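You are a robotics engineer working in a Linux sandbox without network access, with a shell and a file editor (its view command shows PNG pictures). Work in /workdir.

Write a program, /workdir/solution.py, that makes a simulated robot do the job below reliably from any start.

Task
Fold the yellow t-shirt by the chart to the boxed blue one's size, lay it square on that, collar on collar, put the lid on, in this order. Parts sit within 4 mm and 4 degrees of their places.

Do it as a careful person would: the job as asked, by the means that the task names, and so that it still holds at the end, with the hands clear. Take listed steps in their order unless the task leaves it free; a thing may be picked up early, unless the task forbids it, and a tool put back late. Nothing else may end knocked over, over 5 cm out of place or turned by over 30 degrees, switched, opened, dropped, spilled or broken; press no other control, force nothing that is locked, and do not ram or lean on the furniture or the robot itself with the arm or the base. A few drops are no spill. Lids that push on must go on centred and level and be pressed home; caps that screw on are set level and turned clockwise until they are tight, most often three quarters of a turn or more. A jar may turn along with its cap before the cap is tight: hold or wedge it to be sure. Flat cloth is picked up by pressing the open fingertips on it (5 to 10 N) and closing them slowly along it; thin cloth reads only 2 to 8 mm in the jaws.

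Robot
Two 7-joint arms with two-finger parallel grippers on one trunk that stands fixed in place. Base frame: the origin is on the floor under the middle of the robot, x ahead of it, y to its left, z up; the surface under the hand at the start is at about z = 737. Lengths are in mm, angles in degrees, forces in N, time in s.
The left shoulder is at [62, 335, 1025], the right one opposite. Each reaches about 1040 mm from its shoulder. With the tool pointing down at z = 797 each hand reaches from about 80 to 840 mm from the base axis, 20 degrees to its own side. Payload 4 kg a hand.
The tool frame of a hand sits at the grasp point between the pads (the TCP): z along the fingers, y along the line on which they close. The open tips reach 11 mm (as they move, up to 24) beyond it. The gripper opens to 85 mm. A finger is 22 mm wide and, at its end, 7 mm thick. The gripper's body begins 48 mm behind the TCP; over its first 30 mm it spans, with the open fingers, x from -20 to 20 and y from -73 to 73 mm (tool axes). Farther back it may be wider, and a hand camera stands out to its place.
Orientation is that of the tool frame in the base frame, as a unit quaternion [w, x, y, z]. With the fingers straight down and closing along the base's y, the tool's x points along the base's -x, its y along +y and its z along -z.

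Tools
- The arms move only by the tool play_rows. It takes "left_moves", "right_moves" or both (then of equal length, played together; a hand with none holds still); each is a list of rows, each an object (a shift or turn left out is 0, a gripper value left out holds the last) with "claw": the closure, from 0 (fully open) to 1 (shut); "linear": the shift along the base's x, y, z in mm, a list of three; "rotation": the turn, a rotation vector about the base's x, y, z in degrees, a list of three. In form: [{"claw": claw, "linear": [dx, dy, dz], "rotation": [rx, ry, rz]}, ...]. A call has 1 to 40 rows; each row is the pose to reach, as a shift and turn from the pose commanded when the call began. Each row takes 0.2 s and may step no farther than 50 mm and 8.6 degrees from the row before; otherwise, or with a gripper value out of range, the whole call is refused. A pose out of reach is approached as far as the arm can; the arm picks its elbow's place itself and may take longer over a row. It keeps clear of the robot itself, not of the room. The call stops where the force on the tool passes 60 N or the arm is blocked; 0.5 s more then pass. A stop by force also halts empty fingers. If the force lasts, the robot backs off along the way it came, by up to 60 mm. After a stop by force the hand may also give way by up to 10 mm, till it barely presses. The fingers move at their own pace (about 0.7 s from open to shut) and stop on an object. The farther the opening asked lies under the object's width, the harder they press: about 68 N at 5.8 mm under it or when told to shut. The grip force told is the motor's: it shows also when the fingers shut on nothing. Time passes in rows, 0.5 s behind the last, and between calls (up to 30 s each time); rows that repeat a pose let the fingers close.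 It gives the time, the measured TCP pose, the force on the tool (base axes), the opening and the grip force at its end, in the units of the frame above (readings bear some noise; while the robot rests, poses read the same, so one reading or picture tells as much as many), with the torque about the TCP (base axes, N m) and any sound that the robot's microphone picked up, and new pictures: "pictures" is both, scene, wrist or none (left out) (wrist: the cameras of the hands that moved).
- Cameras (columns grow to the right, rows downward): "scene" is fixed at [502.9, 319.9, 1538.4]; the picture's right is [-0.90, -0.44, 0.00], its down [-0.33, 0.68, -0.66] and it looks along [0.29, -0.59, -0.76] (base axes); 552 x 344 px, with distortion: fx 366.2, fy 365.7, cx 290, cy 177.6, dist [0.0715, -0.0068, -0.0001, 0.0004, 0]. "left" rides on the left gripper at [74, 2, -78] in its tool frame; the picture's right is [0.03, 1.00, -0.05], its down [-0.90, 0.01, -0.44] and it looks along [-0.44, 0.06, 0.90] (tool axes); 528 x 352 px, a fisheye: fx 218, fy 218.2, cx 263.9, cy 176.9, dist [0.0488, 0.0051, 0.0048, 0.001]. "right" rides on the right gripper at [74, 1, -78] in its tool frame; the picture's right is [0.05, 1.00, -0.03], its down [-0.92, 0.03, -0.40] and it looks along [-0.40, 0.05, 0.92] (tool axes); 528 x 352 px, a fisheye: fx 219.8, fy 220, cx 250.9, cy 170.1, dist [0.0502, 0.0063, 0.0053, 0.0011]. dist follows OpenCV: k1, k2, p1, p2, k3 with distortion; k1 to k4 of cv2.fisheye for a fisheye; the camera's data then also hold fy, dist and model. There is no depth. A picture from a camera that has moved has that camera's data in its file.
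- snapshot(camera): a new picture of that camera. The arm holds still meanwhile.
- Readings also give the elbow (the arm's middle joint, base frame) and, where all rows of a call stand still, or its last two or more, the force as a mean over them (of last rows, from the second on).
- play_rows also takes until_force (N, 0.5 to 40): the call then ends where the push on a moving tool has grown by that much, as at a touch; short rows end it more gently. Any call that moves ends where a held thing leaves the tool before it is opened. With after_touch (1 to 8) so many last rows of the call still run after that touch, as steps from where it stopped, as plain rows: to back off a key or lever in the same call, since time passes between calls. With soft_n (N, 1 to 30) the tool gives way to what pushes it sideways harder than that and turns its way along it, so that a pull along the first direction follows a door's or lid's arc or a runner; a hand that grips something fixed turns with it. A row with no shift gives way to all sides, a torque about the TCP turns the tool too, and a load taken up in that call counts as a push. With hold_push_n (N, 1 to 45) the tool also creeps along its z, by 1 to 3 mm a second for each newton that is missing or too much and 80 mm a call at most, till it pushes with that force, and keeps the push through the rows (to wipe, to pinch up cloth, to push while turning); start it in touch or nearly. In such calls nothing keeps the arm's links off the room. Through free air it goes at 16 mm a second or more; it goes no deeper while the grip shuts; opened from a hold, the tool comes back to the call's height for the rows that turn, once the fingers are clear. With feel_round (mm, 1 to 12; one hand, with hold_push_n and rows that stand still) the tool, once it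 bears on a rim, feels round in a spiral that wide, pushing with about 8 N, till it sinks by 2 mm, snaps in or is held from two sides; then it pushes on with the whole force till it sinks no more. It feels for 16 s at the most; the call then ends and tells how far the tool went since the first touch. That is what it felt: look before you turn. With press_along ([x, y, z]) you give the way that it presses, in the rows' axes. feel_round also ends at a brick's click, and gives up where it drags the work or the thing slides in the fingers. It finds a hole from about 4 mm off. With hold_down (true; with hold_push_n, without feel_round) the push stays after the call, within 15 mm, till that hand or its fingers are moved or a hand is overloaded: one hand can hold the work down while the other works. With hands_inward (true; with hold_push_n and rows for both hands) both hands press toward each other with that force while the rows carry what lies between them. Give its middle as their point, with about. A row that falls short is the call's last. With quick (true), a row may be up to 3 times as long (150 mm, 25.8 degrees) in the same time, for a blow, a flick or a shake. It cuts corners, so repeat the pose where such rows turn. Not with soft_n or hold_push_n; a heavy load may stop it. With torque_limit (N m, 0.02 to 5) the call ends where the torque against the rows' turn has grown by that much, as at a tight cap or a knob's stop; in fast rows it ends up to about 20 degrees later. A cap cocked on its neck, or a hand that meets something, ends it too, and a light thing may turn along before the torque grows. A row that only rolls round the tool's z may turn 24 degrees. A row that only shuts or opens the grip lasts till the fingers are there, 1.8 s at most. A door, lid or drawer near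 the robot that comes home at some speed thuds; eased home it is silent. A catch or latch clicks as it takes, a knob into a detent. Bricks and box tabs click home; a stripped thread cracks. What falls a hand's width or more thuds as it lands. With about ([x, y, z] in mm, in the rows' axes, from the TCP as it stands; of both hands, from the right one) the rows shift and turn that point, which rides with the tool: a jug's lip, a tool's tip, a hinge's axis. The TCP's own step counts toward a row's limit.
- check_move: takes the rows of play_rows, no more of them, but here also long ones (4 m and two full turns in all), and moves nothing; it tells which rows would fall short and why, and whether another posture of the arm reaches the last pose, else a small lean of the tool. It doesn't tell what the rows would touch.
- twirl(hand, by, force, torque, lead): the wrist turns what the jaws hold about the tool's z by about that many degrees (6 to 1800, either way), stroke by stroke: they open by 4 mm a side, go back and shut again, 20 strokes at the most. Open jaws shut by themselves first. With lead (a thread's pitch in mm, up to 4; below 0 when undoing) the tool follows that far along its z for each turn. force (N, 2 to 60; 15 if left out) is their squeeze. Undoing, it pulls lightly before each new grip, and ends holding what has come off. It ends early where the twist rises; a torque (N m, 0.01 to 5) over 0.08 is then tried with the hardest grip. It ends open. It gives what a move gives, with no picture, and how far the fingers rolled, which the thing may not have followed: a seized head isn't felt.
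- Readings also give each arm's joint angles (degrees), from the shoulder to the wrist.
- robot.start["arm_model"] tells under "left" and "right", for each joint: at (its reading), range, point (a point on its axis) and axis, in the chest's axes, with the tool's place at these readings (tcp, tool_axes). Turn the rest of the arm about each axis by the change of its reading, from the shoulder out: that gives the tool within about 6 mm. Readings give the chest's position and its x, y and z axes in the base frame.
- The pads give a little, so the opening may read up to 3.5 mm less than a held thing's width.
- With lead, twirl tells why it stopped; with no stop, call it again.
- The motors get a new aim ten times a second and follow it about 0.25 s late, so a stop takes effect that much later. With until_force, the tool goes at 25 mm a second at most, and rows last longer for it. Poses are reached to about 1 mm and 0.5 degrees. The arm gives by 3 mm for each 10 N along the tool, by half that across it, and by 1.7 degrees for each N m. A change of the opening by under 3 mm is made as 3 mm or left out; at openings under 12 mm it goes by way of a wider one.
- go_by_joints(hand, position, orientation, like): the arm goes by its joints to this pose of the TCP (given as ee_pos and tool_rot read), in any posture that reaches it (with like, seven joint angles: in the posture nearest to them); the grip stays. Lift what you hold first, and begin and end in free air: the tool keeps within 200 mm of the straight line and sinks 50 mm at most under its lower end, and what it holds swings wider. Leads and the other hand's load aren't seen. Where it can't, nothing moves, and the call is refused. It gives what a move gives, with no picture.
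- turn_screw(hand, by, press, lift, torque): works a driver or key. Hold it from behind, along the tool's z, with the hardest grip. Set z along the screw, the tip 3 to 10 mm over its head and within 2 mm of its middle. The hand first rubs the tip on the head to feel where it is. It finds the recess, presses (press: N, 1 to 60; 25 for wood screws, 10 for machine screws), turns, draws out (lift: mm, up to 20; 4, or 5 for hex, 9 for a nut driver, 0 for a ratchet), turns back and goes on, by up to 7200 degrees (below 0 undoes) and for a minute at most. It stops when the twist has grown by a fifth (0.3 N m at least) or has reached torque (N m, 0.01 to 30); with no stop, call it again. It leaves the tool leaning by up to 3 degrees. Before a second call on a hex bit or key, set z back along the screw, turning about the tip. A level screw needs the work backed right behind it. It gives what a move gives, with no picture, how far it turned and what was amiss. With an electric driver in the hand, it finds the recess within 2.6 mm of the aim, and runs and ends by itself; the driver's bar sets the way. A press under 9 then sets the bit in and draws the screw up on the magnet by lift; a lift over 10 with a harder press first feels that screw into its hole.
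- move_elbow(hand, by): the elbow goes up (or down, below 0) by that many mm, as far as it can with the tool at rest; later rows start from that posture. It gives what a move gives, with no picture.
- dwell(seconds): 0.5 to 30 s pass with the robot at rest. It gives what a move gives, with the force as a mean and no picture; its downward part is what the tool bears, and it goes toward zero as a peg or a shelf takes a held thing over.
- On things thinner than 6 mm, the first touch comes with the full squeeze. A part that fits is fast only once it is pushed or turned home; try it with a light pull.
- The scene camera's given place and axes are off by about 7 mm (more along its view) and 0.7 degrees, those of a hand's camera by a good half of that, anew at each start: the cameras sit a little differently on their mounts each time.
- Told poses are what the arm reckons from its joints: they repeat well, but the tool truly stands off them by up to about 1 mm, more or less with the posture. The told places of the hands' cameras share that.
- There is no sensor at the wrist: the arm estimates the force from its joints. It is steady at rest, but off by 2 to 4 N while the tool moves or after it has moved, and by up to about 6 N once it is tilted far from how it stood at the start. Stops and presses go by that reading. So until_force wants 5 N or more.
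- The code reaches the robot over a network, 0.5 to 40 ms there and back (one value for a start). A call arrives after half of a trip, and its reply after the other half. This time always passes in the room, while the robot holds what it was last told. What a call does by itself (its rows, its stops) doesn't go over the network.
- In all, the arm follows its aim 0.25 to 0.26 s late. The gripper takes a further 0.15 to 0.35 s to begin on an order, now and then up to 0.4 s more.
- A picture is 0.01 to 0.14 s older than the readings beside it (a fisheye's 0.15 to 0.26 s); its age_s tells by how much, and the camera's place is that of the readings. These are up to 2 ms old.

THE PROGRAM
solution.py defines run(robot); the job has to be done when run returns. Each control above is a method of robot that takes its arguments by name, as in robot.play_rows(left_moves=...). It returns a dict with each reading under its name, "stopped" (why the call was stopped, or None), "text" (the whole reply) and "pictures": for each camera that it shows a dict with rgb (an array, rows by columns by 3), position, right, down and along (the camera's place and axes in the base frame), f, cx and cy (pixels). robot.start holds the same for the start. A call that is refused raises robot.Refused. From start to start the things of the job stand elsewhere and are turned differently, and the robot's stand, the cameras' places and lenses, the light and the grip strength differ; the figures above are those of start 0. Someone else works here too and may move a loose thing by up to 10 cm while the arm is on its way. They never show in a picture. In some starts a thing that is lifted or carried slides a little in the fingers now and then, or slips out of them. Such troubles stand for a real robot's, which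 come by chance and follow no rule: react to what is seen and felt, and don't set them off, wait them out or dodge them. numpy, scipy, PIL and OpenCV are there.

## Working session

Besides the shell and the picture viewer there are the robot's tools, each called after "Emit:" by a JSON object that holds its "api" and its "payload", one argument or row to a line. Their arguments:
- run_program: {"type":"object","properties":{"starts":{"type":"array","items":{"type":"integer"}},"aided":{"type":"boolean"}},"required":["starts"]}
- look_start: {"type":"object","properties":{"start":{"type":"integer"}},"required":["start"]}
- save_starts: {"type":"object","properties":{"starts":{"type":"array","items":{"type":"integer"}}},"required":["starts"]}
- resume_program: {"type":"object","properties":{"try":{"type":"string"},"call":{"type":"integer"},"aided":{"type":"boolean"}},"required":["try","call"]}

Start 0 reads:
t: 0.0
left_ee_pos: [454.0, 72.4, 1056.1]
left_tool_rot: [0.0, 0.0, 1.0, 0.0]
left_ft_force: [0.0, 0.0, 0.0]
left_moment: [0.0, 0.0, 0.0]
left_opening: 85.1
left_gripper_force: 0.1
left_joint angles: [21.4, 23.6, -18.1, 76.0, 7.2, 81.5, 140.8]
left_elbow: [216.9, 273.9, 1411.1]
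right_ee_pos: [461.2, -287.9, 1076.3]
right_tool_rot: [0.002, 0.0, 1.0, 0.0]
right_ft_force: [0.0, 0.0, 0.0]
right_moment: [0.0, 0.0, 0.0]
right_opening: 85.1
right_gripper_force: 0.1
right_joint angles: [-41.6, 30.2, -77.9, 84.9, 29.6, 88.3, 144.6]
right_elbow: [207.0, -474.9, 1391.8]
chest position: [0.0, 0.0, 1024.6]
chest axes: [[1.0, 0.0001, 0.0], [-0.0001, 1.0, 0.0], [0.0, 0.0, 1.0]]
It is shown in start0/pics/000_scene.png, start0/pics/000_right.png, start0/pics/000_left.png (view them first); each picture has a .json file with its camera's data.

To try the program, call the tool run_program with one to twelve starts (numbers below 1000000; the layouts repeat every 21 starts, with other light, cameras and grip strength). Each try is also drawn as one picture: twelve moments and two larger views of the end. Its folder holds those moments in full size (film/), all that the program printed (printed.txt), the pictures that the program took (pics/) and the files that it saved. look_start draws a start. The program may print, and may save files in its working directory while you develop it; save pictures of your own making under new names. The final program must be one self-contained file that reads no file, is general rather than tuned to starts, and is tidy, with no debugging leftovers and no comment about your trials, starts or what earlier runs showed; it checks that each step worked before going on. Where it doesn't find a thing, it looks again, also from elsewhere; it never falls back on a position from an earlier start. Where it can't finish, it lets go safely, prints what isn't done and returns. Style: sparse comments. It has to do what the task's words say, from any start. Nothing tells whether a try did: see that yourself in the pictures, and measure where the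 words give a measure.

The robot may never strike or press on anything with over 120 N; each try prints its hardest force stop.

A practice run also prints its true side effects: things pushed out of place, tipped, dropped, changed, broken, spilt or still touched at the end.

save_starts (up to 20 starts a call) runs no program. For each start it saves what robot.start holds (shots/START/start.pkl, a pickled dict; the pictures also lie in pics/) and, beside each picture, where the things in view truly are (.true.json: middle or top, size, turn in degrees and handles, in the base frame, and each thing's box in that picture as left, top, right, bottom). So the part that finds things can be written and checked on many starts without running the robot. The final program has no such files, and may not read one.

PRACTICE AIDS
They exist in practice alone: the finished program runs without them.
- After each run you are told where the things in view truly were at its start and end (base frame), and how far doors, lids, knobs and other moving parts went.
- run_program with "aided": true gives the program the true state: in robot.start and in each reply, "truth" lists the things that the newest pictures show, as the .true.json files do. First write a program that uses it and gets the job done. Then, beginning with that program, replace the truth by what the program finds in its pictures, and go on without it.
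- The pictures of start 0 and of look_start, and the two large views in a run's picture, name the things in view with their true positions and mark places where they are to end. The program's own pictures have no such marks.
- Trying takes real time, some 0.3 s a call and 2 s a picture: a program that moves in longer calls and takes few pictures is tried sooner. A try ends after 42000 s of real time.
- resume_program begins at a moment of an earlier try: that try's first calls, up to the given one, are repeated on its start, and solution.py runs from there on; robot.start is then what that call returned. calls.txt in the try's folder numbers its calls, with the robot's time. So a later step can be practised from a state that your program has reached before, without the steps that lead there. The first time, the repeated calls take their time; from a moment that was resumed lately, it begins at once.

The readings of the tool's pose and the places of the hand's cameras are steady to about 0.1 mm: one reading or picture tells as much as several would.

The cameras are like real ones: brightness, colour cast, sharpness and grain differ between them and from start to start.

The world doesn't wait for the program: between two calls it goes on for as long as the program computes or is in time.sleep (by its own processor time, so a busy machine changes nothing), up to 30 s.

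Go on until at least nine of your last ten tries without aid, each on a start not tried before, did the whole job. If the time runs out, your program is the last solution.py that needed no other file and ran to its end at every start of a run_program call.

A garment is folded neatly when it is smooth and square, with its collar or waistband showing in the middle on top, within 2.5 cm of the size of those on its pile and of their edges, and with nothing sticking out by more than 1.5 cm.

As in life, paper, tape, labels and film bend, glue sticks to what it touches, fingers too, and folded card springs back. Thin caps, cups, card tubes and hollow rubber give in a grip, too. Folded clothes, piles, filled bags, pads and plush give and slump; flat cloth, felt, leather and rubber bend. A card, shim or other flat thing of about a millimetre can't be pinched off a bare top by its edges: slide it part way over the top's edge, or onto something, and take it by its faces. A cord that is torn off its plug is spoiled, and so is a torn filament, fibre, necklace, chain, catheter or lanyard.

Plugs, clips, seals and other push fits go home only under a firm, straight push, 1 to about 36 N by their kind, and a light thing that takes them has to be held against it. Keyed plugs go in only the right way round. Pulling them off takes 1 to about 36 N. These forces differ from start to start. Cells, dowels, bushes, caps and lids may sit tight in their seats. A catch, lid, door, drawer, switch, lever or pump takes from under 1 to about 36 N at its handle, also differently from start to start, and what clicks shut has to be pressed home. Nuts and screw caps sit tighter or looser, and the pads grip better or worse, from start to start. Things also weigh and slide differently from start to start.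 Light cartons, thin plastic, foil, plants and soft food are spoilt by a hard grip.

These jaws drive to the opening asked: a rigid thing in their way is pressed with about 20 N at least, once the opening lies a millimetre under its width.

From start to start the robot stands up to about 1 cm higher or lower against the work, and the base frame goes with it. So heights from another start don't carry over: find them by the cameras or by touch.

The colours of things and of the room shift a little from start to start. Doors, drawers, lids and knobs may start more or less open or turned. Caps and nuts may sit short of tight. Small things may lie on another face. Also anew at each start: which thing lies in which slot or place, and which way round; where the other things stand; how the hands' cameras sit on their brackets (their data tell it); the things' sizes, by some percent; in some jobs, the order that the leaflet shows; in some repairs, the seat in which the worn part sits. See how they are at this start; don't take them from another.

```bash
cd /workdir; ls -laR . | head -50; cat start0/pics/*.json; nproc; python3 -V
```

```text
.:
total 16
drwxr-xr-x  4 agent agent 4096 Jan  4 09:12 .
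drwxr-xr-x 22 root  root  4096 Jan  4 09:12 ..
drwxr-xr-x  2 agent agent 4096 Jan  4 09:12 pics
drwxr-xr-x  3 agent agent 4096 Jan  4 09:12 start0

./pics:
total 8
drwxr-xr-x 2 agent agent 4096 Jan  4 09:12 .
drwxr-xr-x 4 agent agent 4096 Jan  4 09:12 ..

./start0:
total 12
drwxr-xr-x 3 agent agent 4096 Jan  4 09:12 .
drwxr-xr-x 4 agent agent 4096 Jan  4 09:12 ..
drwxr-xr-x 2 agent agent 4096 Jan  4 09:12 pics

./start0/pics:
total 832
drwxr-xr-x 2 agent agent   4096 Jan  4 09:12 .
drwxr-xr-x 3 agent agent   4096 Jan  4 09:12 ..
-rw-r--r-- 1 agent agent    269 Jan  1  1970 000_left.json
-rw-r--r-- 1 agent agent 268511 Jan  1  1970 000_left.png
-rw-r--r-- 1 agent agent    271 Jan  1  1970 000_right.json
-rw-r--r-- 1 agent agent 263103 Jan  1  1970 000_right.png
-rw-r--r-- 1 agent agent    272 Jan  1  1970 000_scene.json
-rw-r--r-- 1 agent agent 293665 Jan  1  1970 000_scene.png
{"position": [380.5, 74.8, 1133.7], "right": [-0.0313, 0.9983, 0.0492], "down": [0.8996, 0.0068, 0.4366], "along": [0.4355, 0.0579, -0.8983], "f": 218.0, "cx": 263.9, "cy": 176.9, "fy": 218.2, "dist": [0.0488, 0.0051, 0.0048, 0.001], "model": "fisheye", "age_s": 0.168}{"position": [387.2, -287.5, 1152.4], "right": [-0.0466, 0.9984, 0.0331], "down": [0.9136, 0.0291, 0.4056], "along": [0.404, 0.0492, -0.9134], "f": 219.8, "cx": 250.9, "cy": 170.1, "fy": 220.0, "dist": [0.0502, 0.0063, 0.0053, 0.0011], "model": "fisheye", "age_s": 0.247}{"position": [502.9, 319.9, 1538.4], "right": [-0.8969, -0.4423, 0.0], "down": [-0.3339, 0.6771, -0.6558], "along": [0.29, -0.5882, -0.755], "f": 366.2, "cx": 290.0, "cy": 177.6, "fy": 365.7, "dist": [0.0715, -0.0068, -0.0001, 0.0004, 0], "model": "radial", "age_s": 0.11}2
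Python 3.13.15
```

View /workdir/start0/pics/000_scene.png

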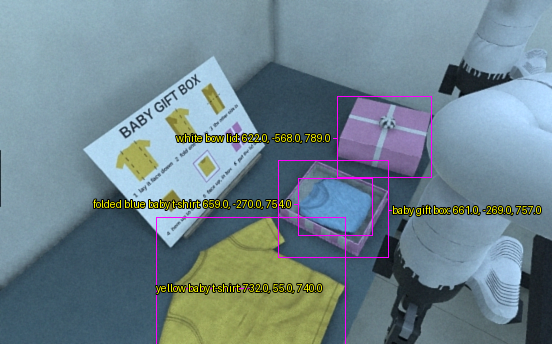

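View /workdir/start0/pics/000_right.png

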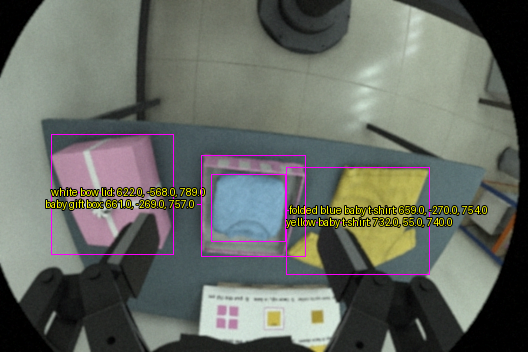

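View /workdir/start0/pics/000_left.png

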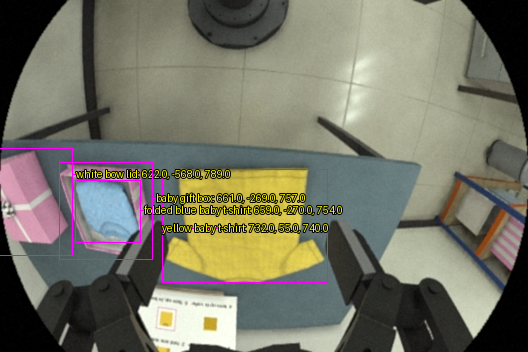

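Emit:
{"api": "save_starts", "payload": {
  "starts": [0,1,2,3,4,5,6,7,8,9,10,11,12,13,14,15,16,17,18,19]
}}

```text
shots/0: start.pkl, pics/000_scene.true.json, pics/000_right.true.json, pics/000_left.true.json
shots/1: start.pkl, pics/000_scene.true.json, pics/000_right.true.json, pics/000_left.true.json
shots/2: start.pkl, pics/000_scene.true.json, pics/000_right.true.json, pics/000_left.true.json
shots/3: start.pkl, pics/000_scene.true.json, pics/000_right.true.json, pics/000_left.true.json
shots/4: start.pkl, pics/000_scene.true.json, pics/000_right.true.json, pics/000_left.true.json
shots/5: start.pkl, pics/000_scene.true.json, pics/000_right.true.json, pics/000_left.true.json
shots/6: start.pkl, pics/000_scene.true.json, pics/000_right.true.json, pics/000_left.true.json
shots/7: start.pkl, pics/000_scene.true.json, pics/000_right.true.json, pics/000_left.true.json
shots/8: start.pkl, pics/000_scene.true.json, pics/000_right.true.json, pics/000_left.true.json
shots/9: start.pkl, pics/000_scene.true.json, pics/000_right.true.json, pics/000_left.true.json
shots/10: start.pkl, pics/000_scene.true.json, pics/000_right.true.json, pics/000_left.true.json
shots/11: start.pkl, pics/000_scene.true.json, pics/000_right.true.json, pics/000_left.true.json
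shots/12: start.pkl, pics/000_scene.true.json, pics/000_right.true.json, pics/000_left.true.json
shots/13: start.pkl, pics/000_scene.true.json, pics/000_right.true.json, pics/000_left.true.json
shots/14: start.pkl, pics/000_scene.true.json, pics/000_right.true.json, pics/000_left.true.json
shots/15: start.pkl, pics/000_scene.true.json, pics/000_right.true.json, pics/000_left.true.json
shots/16: start.pkl, pics/000_scene.true.json, pics/000_right.true.json, pics/000_left.true.json
shots/17: start.pkl, pics/000_scene.true.json, pics/000_right.true.json, pics/000_left.true.json
shots/18: start.pkl, pics/000_scene.true.json, pics/000_right.true.json, pics/000_left.true.json
shots/19: start.pkl, pics/000_scene.true.json, pics/000_right.true.json, pics/000_left.true.json
```

Emit:
{"api": "look_start", "payload": {
  "start": 1
}}

```text
t: 0.0
left_ee_pos: [376.3, 4.6, 999.0]
left_tool_rot: [0.0, 0.0, 1.0, 0.0]
left_ft_force: [0.0, 0.0, 0.0]
left_moment: [0.0, 0.0, 0.0]
left_opening: 85.3
left_gripper_force: 0.1
left_joint angles: [29.3, 24.2, -24.3, 87.1, 10.3, 71.0, 125.0]
left_elbow: [210.9, 251.9, 1410.1]
right_ee_pos: [461.7, -557.0, 1042.9]
right_tool_rot: [0.0, 0.0, 1.0, 0.0]
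right_ft_force: [0.0, 0.0, 0.0]
right_moment: [0.0, 0.0, 0.0]
right_opening: 85.3
right_gripper_force: 0.1
right_joint angles: [-8.1, 22.8, 32.6, 81.2, -12.3, 79.4, -139.1]
right_elbow: [224.0, -360.0, 1411.0]
chest position: [0.2, -0.0, 1024.7]
chest axes: [[1.0, 0.0, 0.0], [0.0, 1.0, 0.0], [0.0, 0.0, 1.0]]
pictures: runs/002_start1/pics/000_scene.png, runs/002_start1/pics/000_right.png, runs/002_start1/pics/000_left.png
```

```bash
cd /workdir; cat shots/0/pics/*.true.json; echo; python3 -c "
import pickle
d=pickle.load(open('shots/0/start.pkl','rb'))
for k,v in d.items():
    if k=='pictures':
        for c,p in v.items(): print(c,{a:(b if a!='rgb' else b.shape) for a,b in p.items()})
    else: print(k,repr(v))
"; ls shots/0/pics; pip list 2>/dev/null
```

```text
{"time_s": 0.0, "things": [{"name": "yellow baby t-shirt", "centre": [732.0, 55.0, 740.0], "corners": [[824.0, 262.0, 740.0], [552.0, 187.0, 741.0], [552.0, -65.0, 748.0], [809.0, -155.0, 738.0]], "top_z": 757.0, "own_corners": [[552.0, -65.0, 748.0], [552.0, 187.0, 741.0], [824.0, 262.0, 740.0], [809.0, -155.0, 738.0]], "lies_open": 1.0, "neck": [891.0, 51.0, 739.0], "box": [162, 169, 327, 282]}, {"name": "white bow lid", "centre": [622.0, -568.0, 789.0], "size": [204.0, 229.0, 104.0], "yaw": -85.0, "tilt": 0, "foot_top_z": [737.0, 841.0], "box": [-4, 148, 72, 255]}, {"name": "folded blue baby t-shirt", "centre": [659.0, -270.0, 754.0], "corners": [[752.0, -218.0, 760.0], [575.0, -207.0, 758.0], [567.0, -317.0, 757.0], [744.0, -330.0, 759.0]], "top_z": 763.0, "box": [75, 180, 140, 242]}, {"name": "baby gift box", "centre": [661.0, -269.0, 757.0], "size": [206.0, 231.0, 41.0], "yaw": -94.0, "tilt": 0, "foot_top_z": [737.0, 778.0], "box": [59, 162, 152, 259]}]}{"time_s": 0.0, "things": [{"name": "yellow baby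 t-shirt", "centre": [732.0, 55.0, 740.0], "corners": [[824.0, 262.0, 740.0], [552.0, 187.0, 741.0], [552.0, -65.0, 748.0], [809.0, -155.0, 738.0]], "top_z": 757.0, "own_corners": [[552.0, -65.0, 748.0], [552.0, 187.0, 741.0], [824.0, 262.0, 740.0], [809.0, -155.0, 738.0]], "lies_open": 1.0, "neck": [891.0, 51.0, 739.0], "box": [286, 167, 429, 274]}, {"name": "white bow lid", "centre": [622.0, -568.0, 789.0], "size": [204.0, 229.0, 104.0], "yaw": -85.0, "tilt": 0, "foot_top_z": [737.0, 841.0], "box": [51, 134, 173, 254]}, {"name": "folded blue baby t-shirt", "centre": [659.0, -270.0, 754.0], "corners": [[752.0, -218.0, 760.0], [575.0, -207.0, 758.0], [567.0, -317.0, 757.0], [744.0, -330.0, 759.0]], "top_z": 763.0, "box": [211, 174, 285, 241]}, {"name": "baby gift box", "centre": [661.0, -269.0, 757.0], "size": [206.0, 231.0, 41.0], "yaw": -94.0, "tilt": 0, "foot_top_z": [737.0, 778.0], "box": [201, 155, 305, 256]}]}{"time_s": 0.0, "things": [{"name": "yellow baby t-shirt", "centre": [732.0, 55.0, 740.0], "corners": [[824.0, 262.0, 740.0], [552.0, 187.0, 741.0], [552.0, -65.0, 748.0], [809.0, -155.0, 738.0]], "top_z": 757.0, "own_corners": [[552.0, -65.0, 748.0], [552.0, 187.0, 741.0], [824.0, 262.0, 740.0], [809.0, -155.0, 738.0]], "lies_open": 1.0, "neck": [891.0, 51.0, 739.0], "box": [156, 217, 345, 357]}, {"name": "white bow lid", "centre": [622.0, -568.0, 789.0], "size": [204.0, 229.0, 104.0], "yaw": -85.0, "tilt": 0, "foot_top_z": [737.0, 841.0], "box": [337, 96, 431, 177]}, {"name": "folded blue baby t-shirt", "centre": [659.0, -270.0, 754.0], "corners": [[752.0, -218.0, 760.0], [575.0, -207.0, 758.0], [567.0, -317.0, 757.0], [744.0, -330.0, 759.0]], "top_z": 763.0, "box": [298, 178, 372, 235]}, {"name": "baby gift box", "centre": [661.0, -269.0, 757.0], "size": [206.0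, 231.0, 41.0], "yaw": -94.0, "tilt": 0, "foot_top_z": [737.0, 778.0], "box": [278, 160, 388, 257]}]}
stopped None
text 't: 0.0\nleft_ee_pos: [454.0, 72.4, 1056.1]\nleft_tool_rot: [0.0, 0.0, 1.0, 0.0]\nleft_ft_force: [0.0, 0.0, 0.0]\nleft_moment: [0.0, 0.0, 0.0]\nleft_opening: 85.1\nleft_gripper_force: 0.1\nleft_joint angles: [21.4, 23.6, -18.1, 76.0, 7.2, 81.5, 140.8]\nleft_elbow: [216.9, 273.9, 1411.1]\nright_ee_pos: [461.2, -287.9, 1076.3]\nright_tool_rot: [0.002, 0.0, 1.0, 0.0]\nright_ft_force: [0.0, 0.0, 0.0]\nright_moment: [0.0, 0.0, 0.0]\nright_opening: 85.1\nright_gripper_force: 0.1\nright_joint angles: [-41.6, 30.2, -77.9, 84.9, 29.6, 88.3, 144.6]\nright_elbow: [207.0, -474.9, 1391.8]\nchest position: [0.0, 0.0, 1024.6]\nchest axes: [[1.0, 0.0001, 0.0], [-0.0001, 1.0, 0.0], [0.0, 0.0, 1.0]]'
t 0.0
left_ee_pos [454.0, 72.4, 1056.1]
left_tool_rot [0.0, 0.0, 1.0, 0.0]
left_ft_force [0.0, 0.0, 0.0]
left_moment [0.0, 0.0, 0.0]
left_opening 85.1
left_gripper_force 0.1
left_joint angles [21.4, 23.6, -18.1, 76.0, 7.2, 81.5, 140.8]
left_elbow [216.9, 273.9, 1411.1]
right_ee_pos [461.2, -287.9, 1076.3]
right_tool_rot [0.002, 0.0, 1.0, 0.0]
right_ft_force [0.0, 0.0, 0.0]
right_moment [0.0, 0.0, 0.0]
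right_opening 85.1
right_gripper_force 0.1
right_joint angles [-41.6, 30.2, -77.9, 84.9, 29.6, 88.3, 144.6]
right_elbow [207.0, -474.9, 1391.8]
chest position [0.0, 0.0, 1024.6]
chest axes [[1.0, 0.0001, 0.0], [-0.0001, 1.0, 0.0], [0.0, 0.0, 1.0]]
scene {'position': array([ 502.9,  319.9, 1538.4]), 'right': array([-0.8969, -0.4423,  0.    ]), 'down': array([-0.3339,  0.6771, -0.6558]), 'along': array([ 0.29  , -0.5882, -0.755 ]), 'f': 366.2, 'cx': 290.0, 'cy': 177.6, 'fy': 365.7, 'dist': array([ 0.0715, -0.0068, -0.0001,  0.0004,  0.    ]), 'model': 'radial', 'age_s': 0.11, 'rgb': (344, 552, 3)}
right {'position': array([ 387.2, -287.5, 1152.4]), 'right': array([-0.0466,  0.9984,  0.0331]), 'down': array([0.9136, 0.0291, 0.4056]), 'along': array([ 0.404 ,  0.0492, -0.9134]), 'f': 219.8, 'cx': 250.9, 'cy': 170.1, 'fy': 220.0, 'dist': array([0.0502, 0.0063, 0.0053, 0.0011]), 'model': 'fisheye', 'age_s': 0.247, 'rgb': (352, 528, 3)}
left {'position': array([ 380.5,   74.8, 1133.7]), 'right': array([-0.0313,  0.9983,  0.0492]), 'down': array([0.8996, 0.0068, 0.4366]), 'along': array([ 0.4355,  0.0579, -0.8983]), 'f': 218.0, 'cx': 263.9, 'cy': 176.9, 'fy': 218.2, 'dist': array([0.0488, 0.0051, 0.0048, 0.001 ]), 'model': 'fisheye', 'age_s': 0.168, 'rgb': (352, 528, 3)}
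arm_model {'left': {'at': [21.44, 23.61, -18.14, 75.96, 7.21, 81.53, 140.82], 'range': [[-175.0, 175.0], [-126.0, 126.0], [-175.0, 175.0], [2.0, 145.0], [-175.0, 175.0], [-117.0, 117.0], [-175.0, 175.0]], 'point': [[60.0, 330.0, -128.4], [62.0, 335.0, 0.0], [142.7, 310.1, 192.8], [217.2, 274.4, 386.3], [373.1, 139.0, 356.5], [454.1, 72.6, 340.9], [454.0, 72.4, 173.5]], 'axis': [[0.0, 0.0, -1.0], [0.3656, 0.9308, 0.0], [0.3728, -0.1464, 0.9163], [0.6129, 0.7803, -0.1247], [0.7664, -0.6254, -0.1469], [0.6322, 0.7748, -0.0005], [0.0, -0.0006, -1.0]], 'slides': [False, False, False, False, False, False, False], 'tcp': [454.0, 72.3, 31.4], 'tool_axes': [[-1.0, 0.0006, 0.0], [0.0006, 1.0, -0.0006], [0.0, -0.0006, -1.0]]}, 'right': {'at': [-41.63, 30.22, -77.94, 84.88, 29.56, 88.26, 144.64], 'range': [[-175.0, 175.0], [-126.0, 126.0], [-175.0, 175.0], [2.0, 145.0], [-175.0, 175.0], [-117.0, 117.0], [-175.0, 175.0]], 'point': [[60.0, -330.0, -128.4], [56.4, -334.0, 0.0], [131.3, -409.1, 181.8], [207.3, -474.9, 366.7], [374.1, -349.7, 364.1], [460.3, -288.3, 361.2], [460.7, -288.0, 193.7]], 'axis': [[0.0, 0.0, 1.0], [0.6643, 0.7474, 0.0], [-0.3762, 0.3344, -0.8641], [-0.4927, 0.7176, 0.4922], [-0.8151, -0.5787, 0.0276], [-0.5789, 0.8154, -0.0011], [-0.0028, -0.0006, 1.0]], 'slides': [False, False, False, False, False, False, False], 'tcp': [461.1, -287.9, 51.7], 'tool_axes': [[-1.0, -0.0002, -0.0028], [-0.0002, 1.0, 0.0006], [0.0028, 0.0006, -1.0]]}}
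000_left.json
000_left.png
000_left.true.json
000_right.json
000_right.png
000_right.true.json
000_scene.json
000_scene.png
000_scene.true.json
```

```bash
cd /workdir; mkdir -p tmp; python3 -c "
from PIL import Image
for cam in ['scene','left','right']:
  for part in range(2):
    W=Image.new('RGB',(552*3,352*4))
    for i in range(10):
        W.paste(Image.open(f'shots/{i+10*part}/pics/000_{cam}.png'),(552*(i%3),352*(i//3)))
    W.save(f'tmp/all_{cam}{part}.png')
im=Image.open('shots/0/pics/000_scene.png').crop((70,40,280,260)).resize((1260,1320),Image.LANCZOS);im.save('tmp/chart.png')
"
```

```text
(no output)
```

View /workdir/tmp/chart.png

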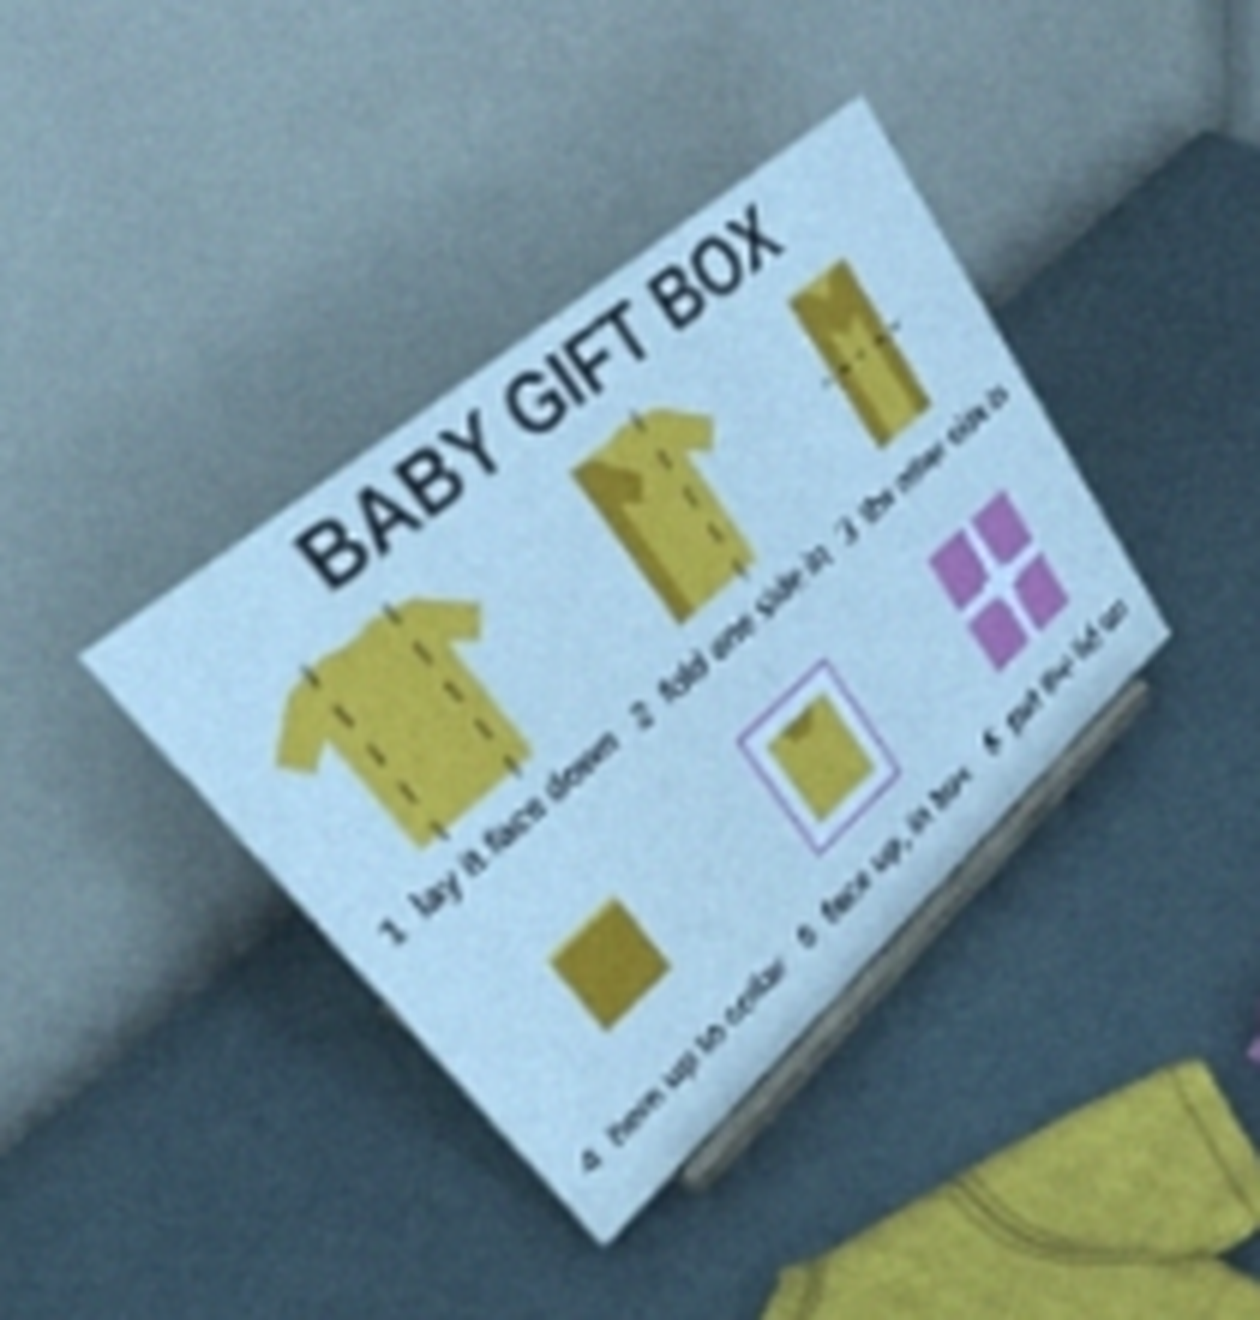

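View /workdir/tmp/all_scene0.png

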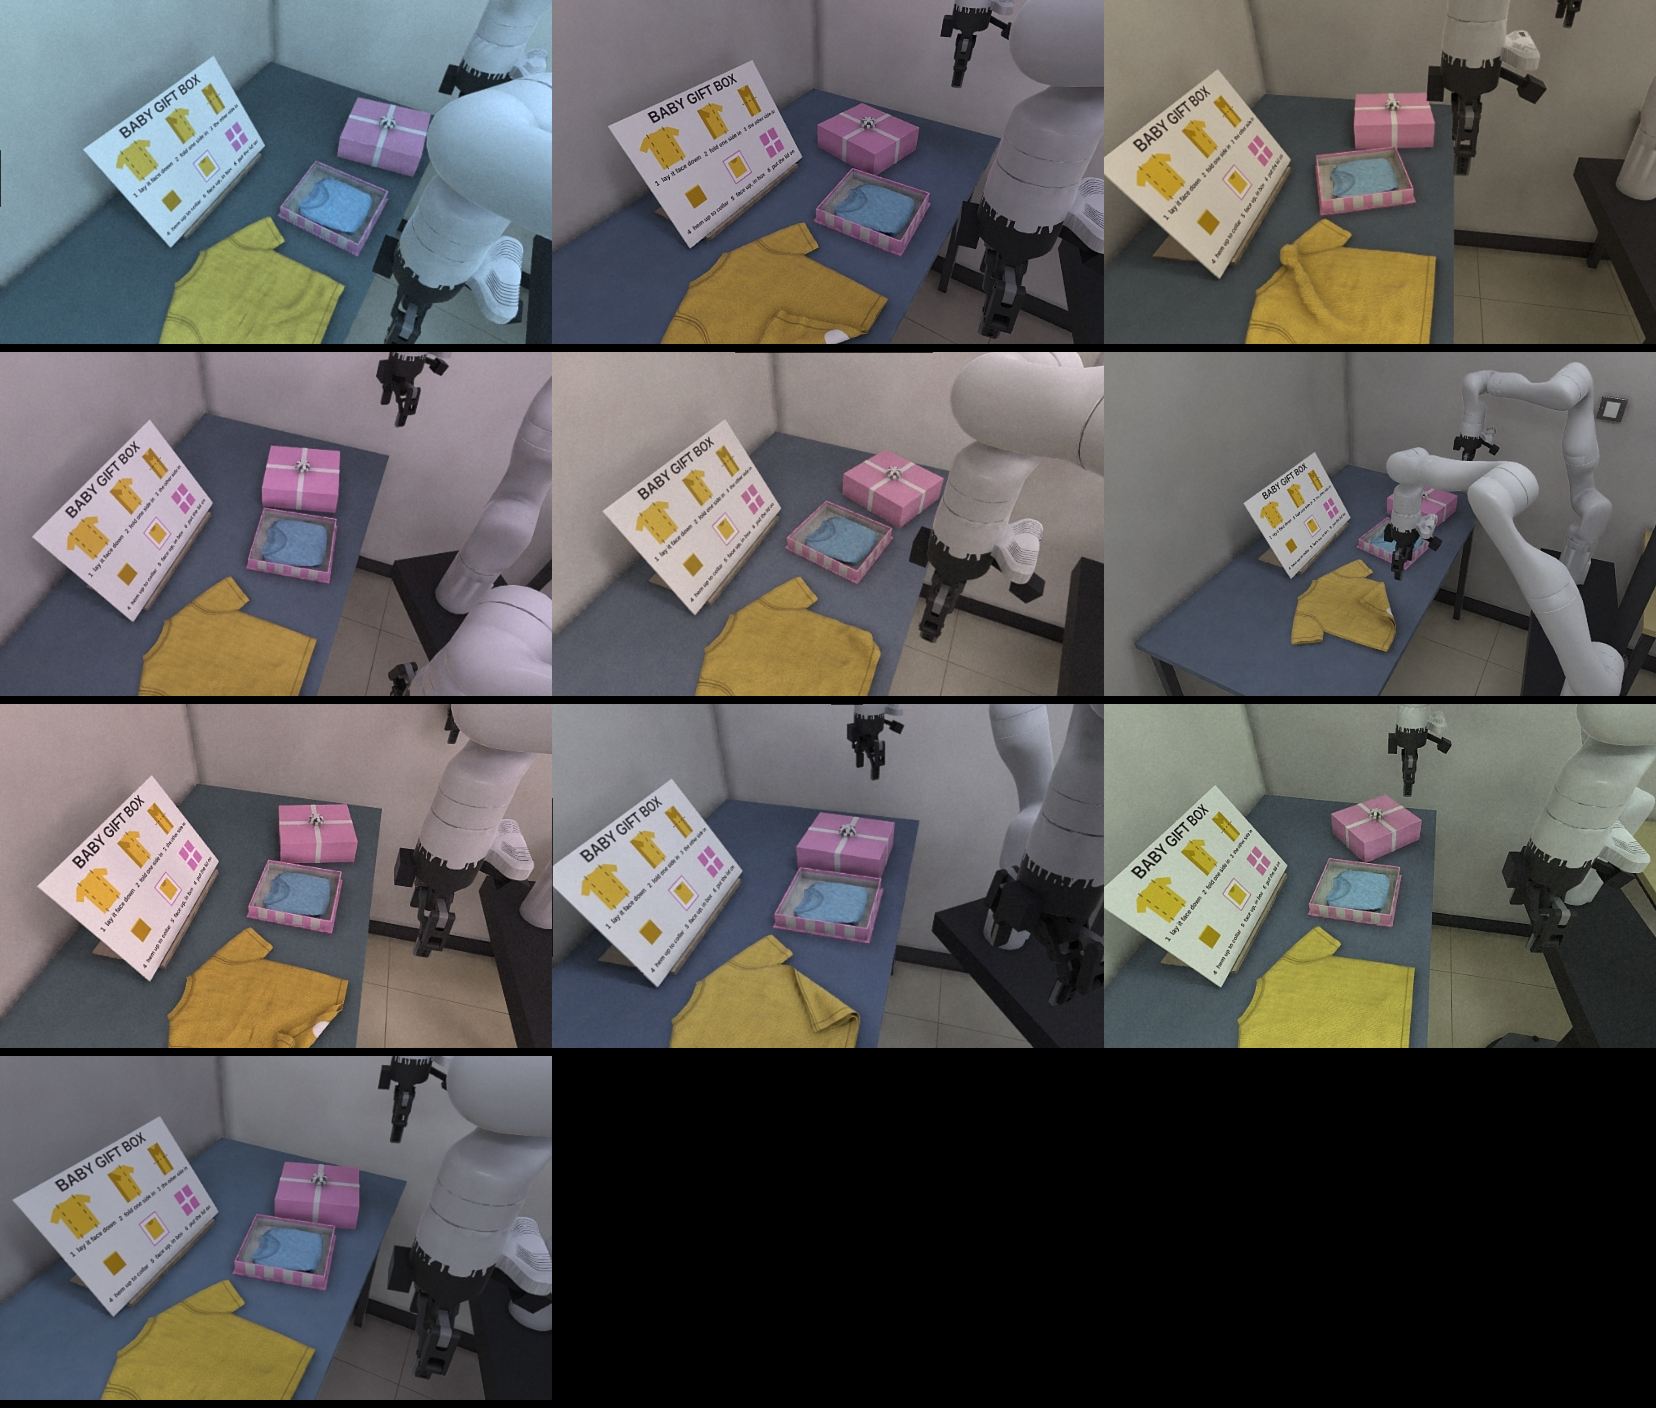

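View /workdir/tmp/all_scene1.png

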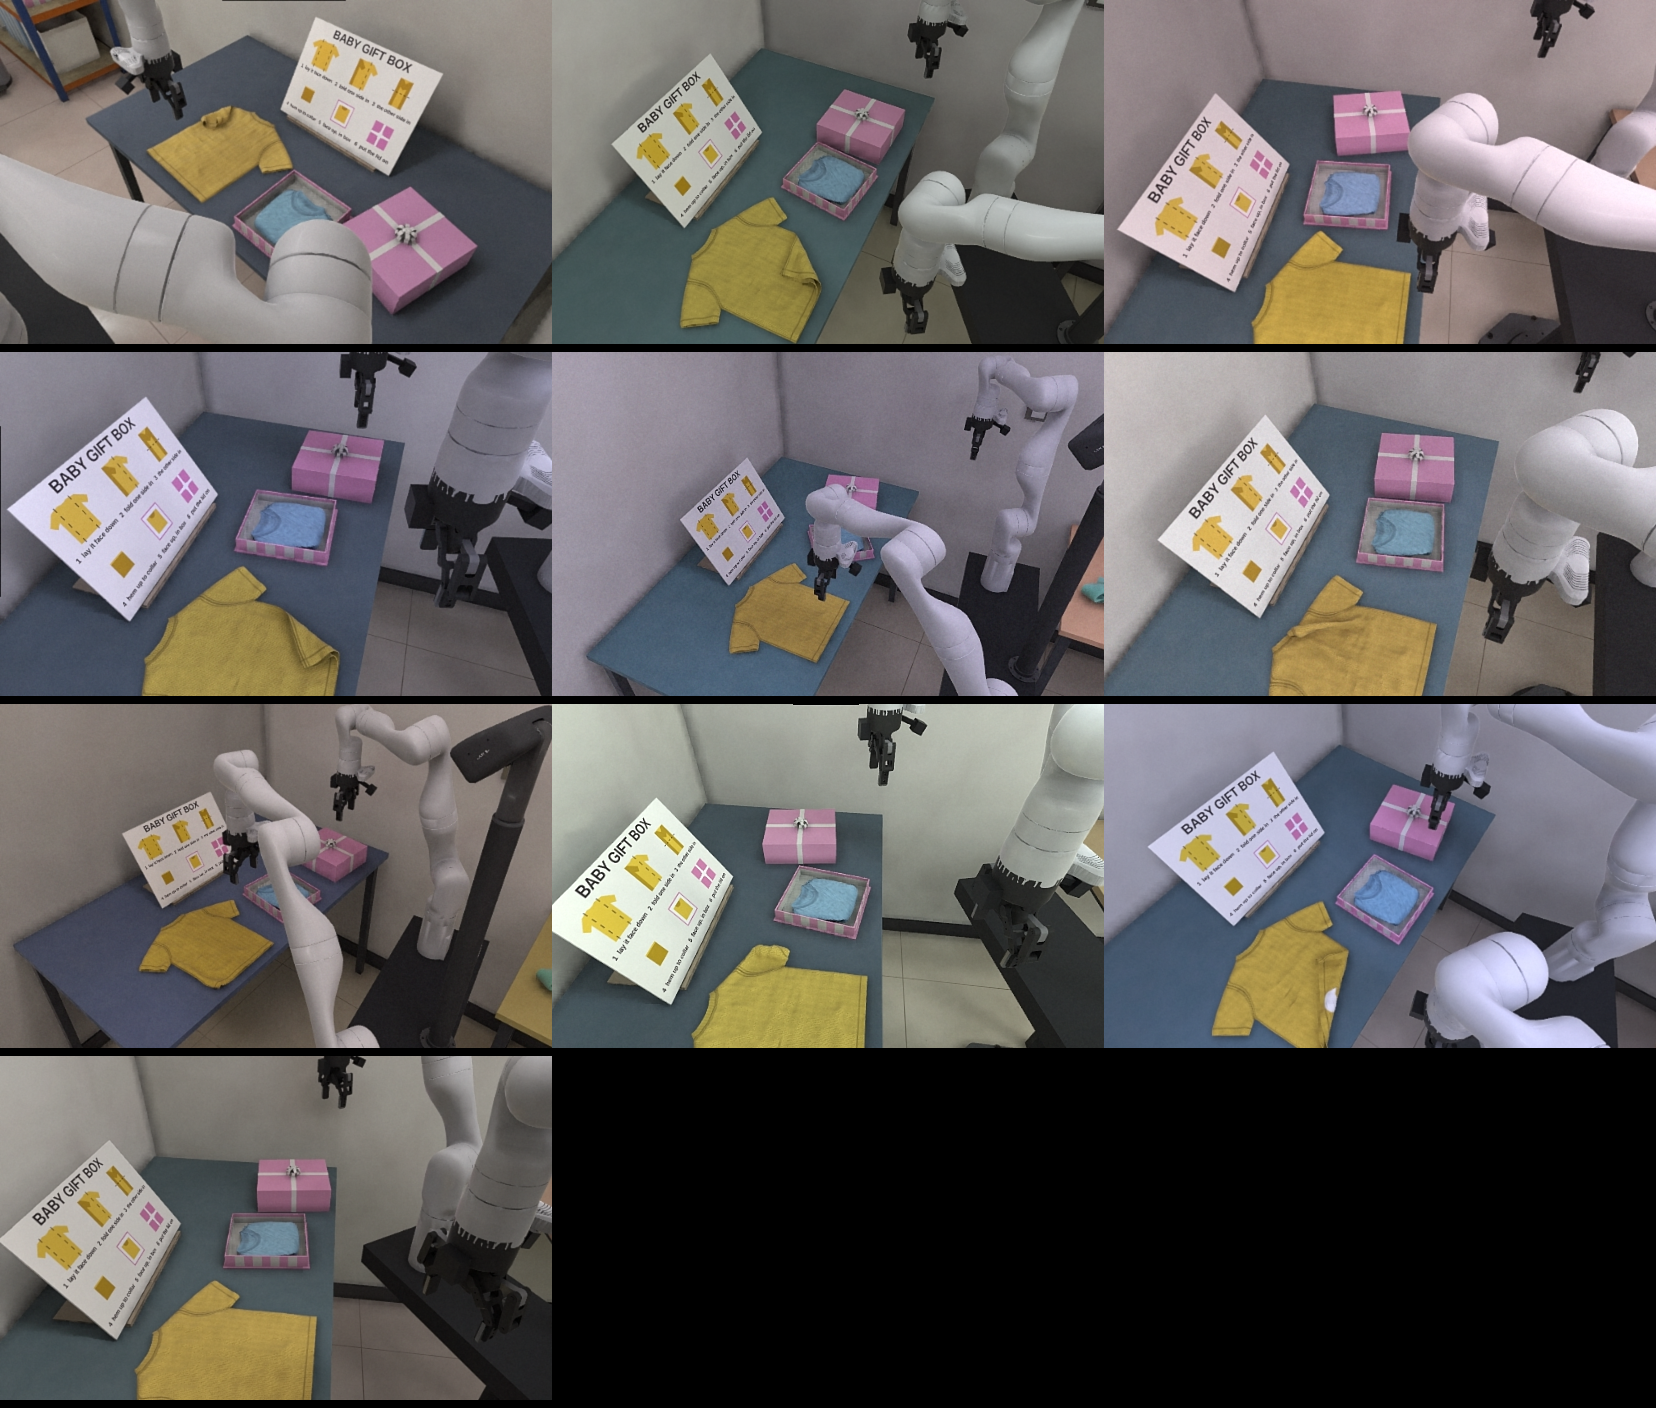

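```bash
cd /workdir; python3 -c "
import json,pickle
for i in range(20):
    T={}
    for c in ['scene','left','right']:
        for t in json.load(open(f'shots/{i}/pics/000_{c}.true.json'))['things']: T[t['name']]=t
    d=pickle.load(open(f'shots/{i}/start.pkl','rb'))
    print(i,d['left_ee_pos'],d['right_ee_pos'],d['pictures']['scene']['position'])
    for k,t in T.items():
        print('   ',k[:10],{a:([[int(x) for x in c] for c in b] if 'corn' in a else b) for a,b in t.items() if a not in('name','box') and not (a=='corners' and 'own_corners' in t)})
" | sed 's/\.0\b//g; s/, /,/g' | tr -d "'"; python3 -c "import numpy,scipy,cv2,PIL;print(numpy.__version__,scipy.__version__,cv2.__version__)
import matplotlib"
```

```text
0 [454,72.4,1056.1] [461.2,-287.9,1076.3] [ 502.9  319.9 1538.4]
    yellow bab {centre: [732,55,740],top_z: 757,own_corners: [[552,-65,748],[552,187,741],[824,262,740],[809,-155,738]],lies_open: 1,neck: [891,51,739]}
    white bow  {centre: [622,-568,789],size: [204,229,104],yaw: -85,tilt: 0,foot_top_z: [737,841]}
    folded blu {centre: [659,-270,754],corners: [[752,-218,760],[575,-207,758],[567,-317,757],[744,-330,759]],top_z: 763}
    baby gift  {centre: [661,-269,757],size: [206,231,41],yaw: -94,tilt: 0,foot_top_z: [737,778]}
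1 [376.3,4.6,999] [461.7,-557,1042.9] [ 451.3  350.5 1404.6]
    yellow bab {centre: [722,-58,745],top_z: 768,own_corners: [[508,-138,744],[691,-34,767],[851,131,745],[752,-275,744]],lies_open: 0.94,neck: [873,-89,743]}
    white bow  {centre: [684,-649,792],size: [198,222,101],yaw: -117,tilt: 0,foot_top_z: [742,842]}
    folded blu {centre: [593,-373,758],corners: [[692,-332,764],[517,-301,762],[496,-408,762],[670,-442,763]],top_z: 768}
    baby gift  {centre: [595,-372,761],size: [200,224,40],yaw: -101,tilt: 0,foot_top_z: [742,781]}
2 [541.5,39.2,1063] [248.5,-620.4,1078.1] [ 588.7  526.3 1375.1]
    yellow bab {centre: [742,72,738],top_z: 771,own_corners: [[558,-49,736],[572,220,738],[856,256,737],[829,-127,736]],lies_open: 0.96,neck: [877,37,736]}
    white bow  {centre: [703,-567,787],size: [207,233,105],yaw: -81,tilt: 0,foot_top_z: [734,840]}
3 [375.5,-27.8,976] [170.8,-662.6,1075] [ 597.6   79.2 1612.8]
    yellow bab {centre: [650,-269,737],top_z: 743,own_corners: [[424,-287,737],[566,-59,740],[835,-138,738],[614,-493,738]],lies_open: 1,neck: [786,-354,737]}
    white bow  {centre: [342,-791,785],size: [196,220,100],yaw: -108,tilt: 0,foot_top_z: [735,835]}
    folded blu {centre: [416,-563,751],corners: [[520,-543,758],[356,-477,755],[313,-578,755],[443,-660,761]],top_z: 761}
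    baby gift  {centre: [418,-563,755],size: [198,222,39],yaw: -113,tilt: 0,foot_top_z: [735,774]}
4 [432.6,155.9,1062.4] [287.6,-591.7,1020.3] [ 418.7  515.  1507.4]
    yellow bab {centre: [687,188,749],top_z: 773,own_corners: [[554,56,748],[493,303,750],[754,404,749],[790,-12,749]],lies_open: 1,neck: [846,202,748]}
    white bow  {centre: [708,-449,798],size: [202,227,103],yaw: -107,tilt: 0,foot_top_z: [747,849]}
5 [534.5,94.5,975.4] [467.9,-417.2,1024.2] [ 269.5 1038.4 1778.9]
    yellow bab {centre: [719,60,735],top_z: 759,own_corners: [[693,41,746],[541,199,739],[817,256,733],[781,-159,733]],lies_open: 0.93,neck: [871,42,733]}
    white bow  {centre: [650,-556,780],size: [194,218,99],yaw: -108,tilt: 0,foot_top_z: [731,830]}
    folded blu {centre: [677,-298,747],corners: [[608,-219,751],[577,-325,751],[748,-373,752],[779,-265,754]],top_z: 757}
    baby gift  {centre: [679,-297,750],size: [196,220,39],yaw: -106,tilt: 0,foot_top_z: [731,770]}
6 [455.2,67.9,1076.5] [324.7,-720.1,1037] [ 575.2  449.6 1488.3]
    yellow bab {centre: [718,85,746],top_z: 772,own_corners: [[524,-30,744],[618,137,765],[807,291,743],[790,-125,745]],lies_open: 0.95,neck: [872,80,744]}
    white bow  {centre: [670,-517,793],size: [199,223,101],yaw: -76,tilt: 0,foot_top_z: [742,843]}
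7 [375.6,-27.4,1086.4] [206.4,-781.4,1007.4] [ 707.2  205.8 1467.2]
    yellow bab {centre: [641,-327,747],top_z: 770,own_corners: [[558,-255,753],[571,-113,748],[832,-215,746],[577,-544,746]],lies_open: 0.96,neck: [765,-426,745]}
    white bow  {centre: [264,-776,797],size: [209,235,106],yaw: -130,tilt: 0,foot_top_z: [743,850]}
    folded blu {centre: [395,-582,760],corners: [[501,-588,767],[358,-484,764],[291,-572,764],[398,-683,770]],top_z: 770}
    baby gift  {centre: [397,-583,764],size: [211,237,42],yaw: -127,tilt: 0,foot_top_z: [743,785]}
8 [374.3,38.9,1042.2] [538.6,-435.7,1019.9] [ 591.5  391.2 1444.9]
    yellow bab {centre: [706,47,733],top_z: 739,own_corners: [[510,-66,733],[540,201,735],[817,245,734],[769,-171,734]],lies_open: 1,neck: [865,29,732]}
    white bow  {centre: [624,-597,783],size: [206,232,105],yaw: -52,tilt: 0,foot_top_z: [730,835]}
    folded blu {centre: [663,-306,747],corners: [[583,-239,751],[568,-347,751],[715,-393,757],[759,-260,753]],top_z: 757}
    baby gift  {centre: [665,-305,751],size: [208,234,41],yaw: -98,tilt: 0,foot_top_z: [730,772]}
9 [373.3,46.8,1054.2] [415.9,-469.2,1080.6] [ 477.3  376.  1462. ]
    yellow bab {centre: [713,-17,751],top_z: 767,own_corners: [[506,-108,750],[567,125,750],[841,169,751],[755,-240,752]],lies_open: 1,neck: [870,-50,750]}
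    white bow  {centre: [587,-611,800],size: [204,229,104],yaw: -85,tilt: 0,foot_top_z: [749,852]}
    folded blu {centre: [624,-375,765],corners: [[713,-315,771],[536,-319,769],[536,-429,769],[688,-453,775]],top_z: 775}
    baby gift  {centre: [626,-374,769],size: [206,231,41],yaw: -89,tilt: 0,foot_top_z: [748,789]}
10 [537.6,79.5,997.5] [264.4,-609.3,1073.2] [ 156.4 -682.9 1643.6]
    yellow bab {centre: [702,106,737],top_z: 767,own_corners: [[520,-21,735],[525,248,739],[760,186,766],[790,-96,736]],lies_open: 0.97,neck: [863,110,735]}
    white bow  {centre: [758,-484,786],size: [207,232,105],yaw: -102,tilt: 0,foot_top_z: [734,839]}
    folded blu {centre: [646,-237,750],corners: [[733,-176,757],[556,-183,754],[558,-293,754],[711,-315,760]],top_z: 760}
    baby gift  {centre: [648,-236,754],size: [209,234,41],yaw: -89,tilt: 0,foot_top_z: [734,775]}
11 [375.4,-21.1,981.5] [168.2,-662.8,1054.4] [ 587.   376.3 1833.7]
    yellow bab {centre: [671,-281,743],top_z: 769,own_corners: [[604,-247,749],[586,-71,744],[853,-155,740],[623,-503,742]],lies_open: 0.97,neck: [800,-370,741]}
    white bow  {centre: [310,-735,788],size: [195,219,99],yaw: -126,tilt: 0,foot_top_z: [739,838]}
    folded blu {centre: [436,-544,755],corners: [[406,-443,759],[334,-526,759],[432,-645,765],[541,-557,762]],top_z: 765}
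    baby gift  {centre: [438,-544,758],size: [196,220,39],yaw: -131,tilt: 0,foot_top_z: [739,778]}
12 [539,73.7,1035.9] [259.7,-612.7,1070.8] [ 575.6  358.5 1630.7]
    yellow bab {centre: [737,105,752],top_z: 758,own_corners: [[552,-26,752],[559,243,754],[830,312,753],[820,-107,753]],lies_open: 1,neck: [898,101,751]}
    white bow  {centre: [736,-530,803],size: [210,236,107],yaw: -76,tilt: 0,foot_top_z: [749,856]}
13 [454.5,-69.2,1065.7] [505.5,-557.1,1016.3] [ 619.6  269.2 1452. ]
    yellow bab {centre: [733,-98,749],top_z: 774,own_corners: [[606,-91,754],[584,70,750],[864,83,748],[768,-323,748]],lies_open: 1,neck: [888,-137,747]}
    white bow  {centre: [529,-688,795],size: [196,220,100],yaw: -103,tilt: 0,foot_top_z: [745,845]}
    folded blu {centre: [657,-458,762],corners: [[754,-414,768],[579,-388,766],[561,-497,765],[736,-525,767]],top_z: 771}
    baby gift  {centre: [659,-457,765],size: [198,222,39],yaw: -99,tilt: 0,foot_top_z: [745,785]}
14 [533.3,103.8,993] [230.4,-630.4,1081.9] [ 220.7  947.1 2004.6]
    yellow bab {centre: [706,53,740],top_z: 746,own_corners: [[514,-68,740],[534,201,742],[809,256,741],[778,-162,741]],lies_open: 1,neck: [866,42,739]}
    white bow  {centre: [686,-591,788],size: [200,225,102],yaw: -79,tilt: 0,foot_top_z: [737,839]}
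15 [452.6,79.9,1059.4] [351.6,-700.6,1012] [ 519.8  381.6 1607.7]
    yellow bab {centre: [705,144,735],top_z: 758,own_corners: [[534,-3,733],[518,266,736],[787,347,734],[822,-30,734]],lies_open: 0.98,neck: [854,142,736]}
    white bow  {centre: [735,-464,784],size: [206,232,105],yaw: -76,tilt: 0,foot_top_z: [731,836]}
16 [542.4,-1.9,1071.2] [444.4,-442.5,1084] [-109.9  816.4 1815.5]
    yellow bab {centre: [703,24,740],top_z: 756,own_corners: [[508,-88,739],[547,157,740],[810,222,739],[767,-192,741]],lies_open: 1,neck: [863,7,739]}
    white bow  {centre: [574,-620,788],size: [198,222,101],yaw: -103,tilt: 0,foot_top_z: [738,838]}
    folded blu {centre: [616,-315,754],corners: [[546,-237,758],[516,-343,758],[656,-408,764],[717,-282,761]],top_z: 764}
    baby gift  {centre: [618,-315,758],size: [200,224,40],yaw: -105,tilt: 0,foot_top_z: [738,777]}
17 [375,-27.2,1045] [444.3,-501,1095.6] [ 676.8  279.2 1480.3]
    yellow bab {centre: [732,-78,751],top_z: 782,own_corners: [[522,-161,750],[592,99,752],[873,99,751],[771,-264,759]],lies_open: 1,neck: [885,-122,750]}
    white bow  {centre: [630,-701,800],size: [204,229,104],yaw: -98,tilt: 0,foot_top_z: [748,851]}
    folded blu {centre: [589,-412,764],corners: [[531,-324,769],[486,-424,768],[647,-497,770],[694,-395,771]],top_z: 774}
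    baby gift  {centre: [591,-412,768],size: [206,231,41],yaw: -114,tilt: 0,foot_top_z: [748,789]}
18 [376,-13.4,1003.9] [487,-489.5,1031.7] [ 463.2  112.  1635.2]
    yellow bab {centre: [727,-62,749],top_z: 771,own_corners: [[676,-111,770],[571,93,761],[851,122,748],[755,-284,746]],lies_open: 0.92,neck: [874,-98,747]}
    white bow  {centre: [570,-663,796],size: [202,227,103],yaw: -95,tilt: 0,foot_top_z: [745,848]}
    folded blu {centre: [567,-366,762],corners: [[497,-287,766],[467,-393,765],[606,-459,771],[668,-333,768]],top_z: 771}
    baby gift  {centre: [569,-365,765],size: [204,229,40],yaw: -106,tilt: 0,foot_top_z: [745,785]}
19 [375.7,-28.3,1029.2] [66.7,-804.8,1028.1] [ 750.   180.5 1443.7]
    yellow bab {centre: [638,-296,738],top_z: 744,own_corners: [[412,-305,738],[564,-83,741],[829,-173,739],[593,-519,739]],lies_open: 1,neck: [771,-387,738]}
    white bow  {centre: [210,-791,787],size: [200,225,102],yaw: -117,tilt: 0,foot_top_z: [736,838]}
2.3.5 1.16.1 4.12.0Traceback (most recent call last):
  File "<string>", line 2, in <module>
    import matplotlib
ModuleNotFoundError: No module named 'matplotlib'
```

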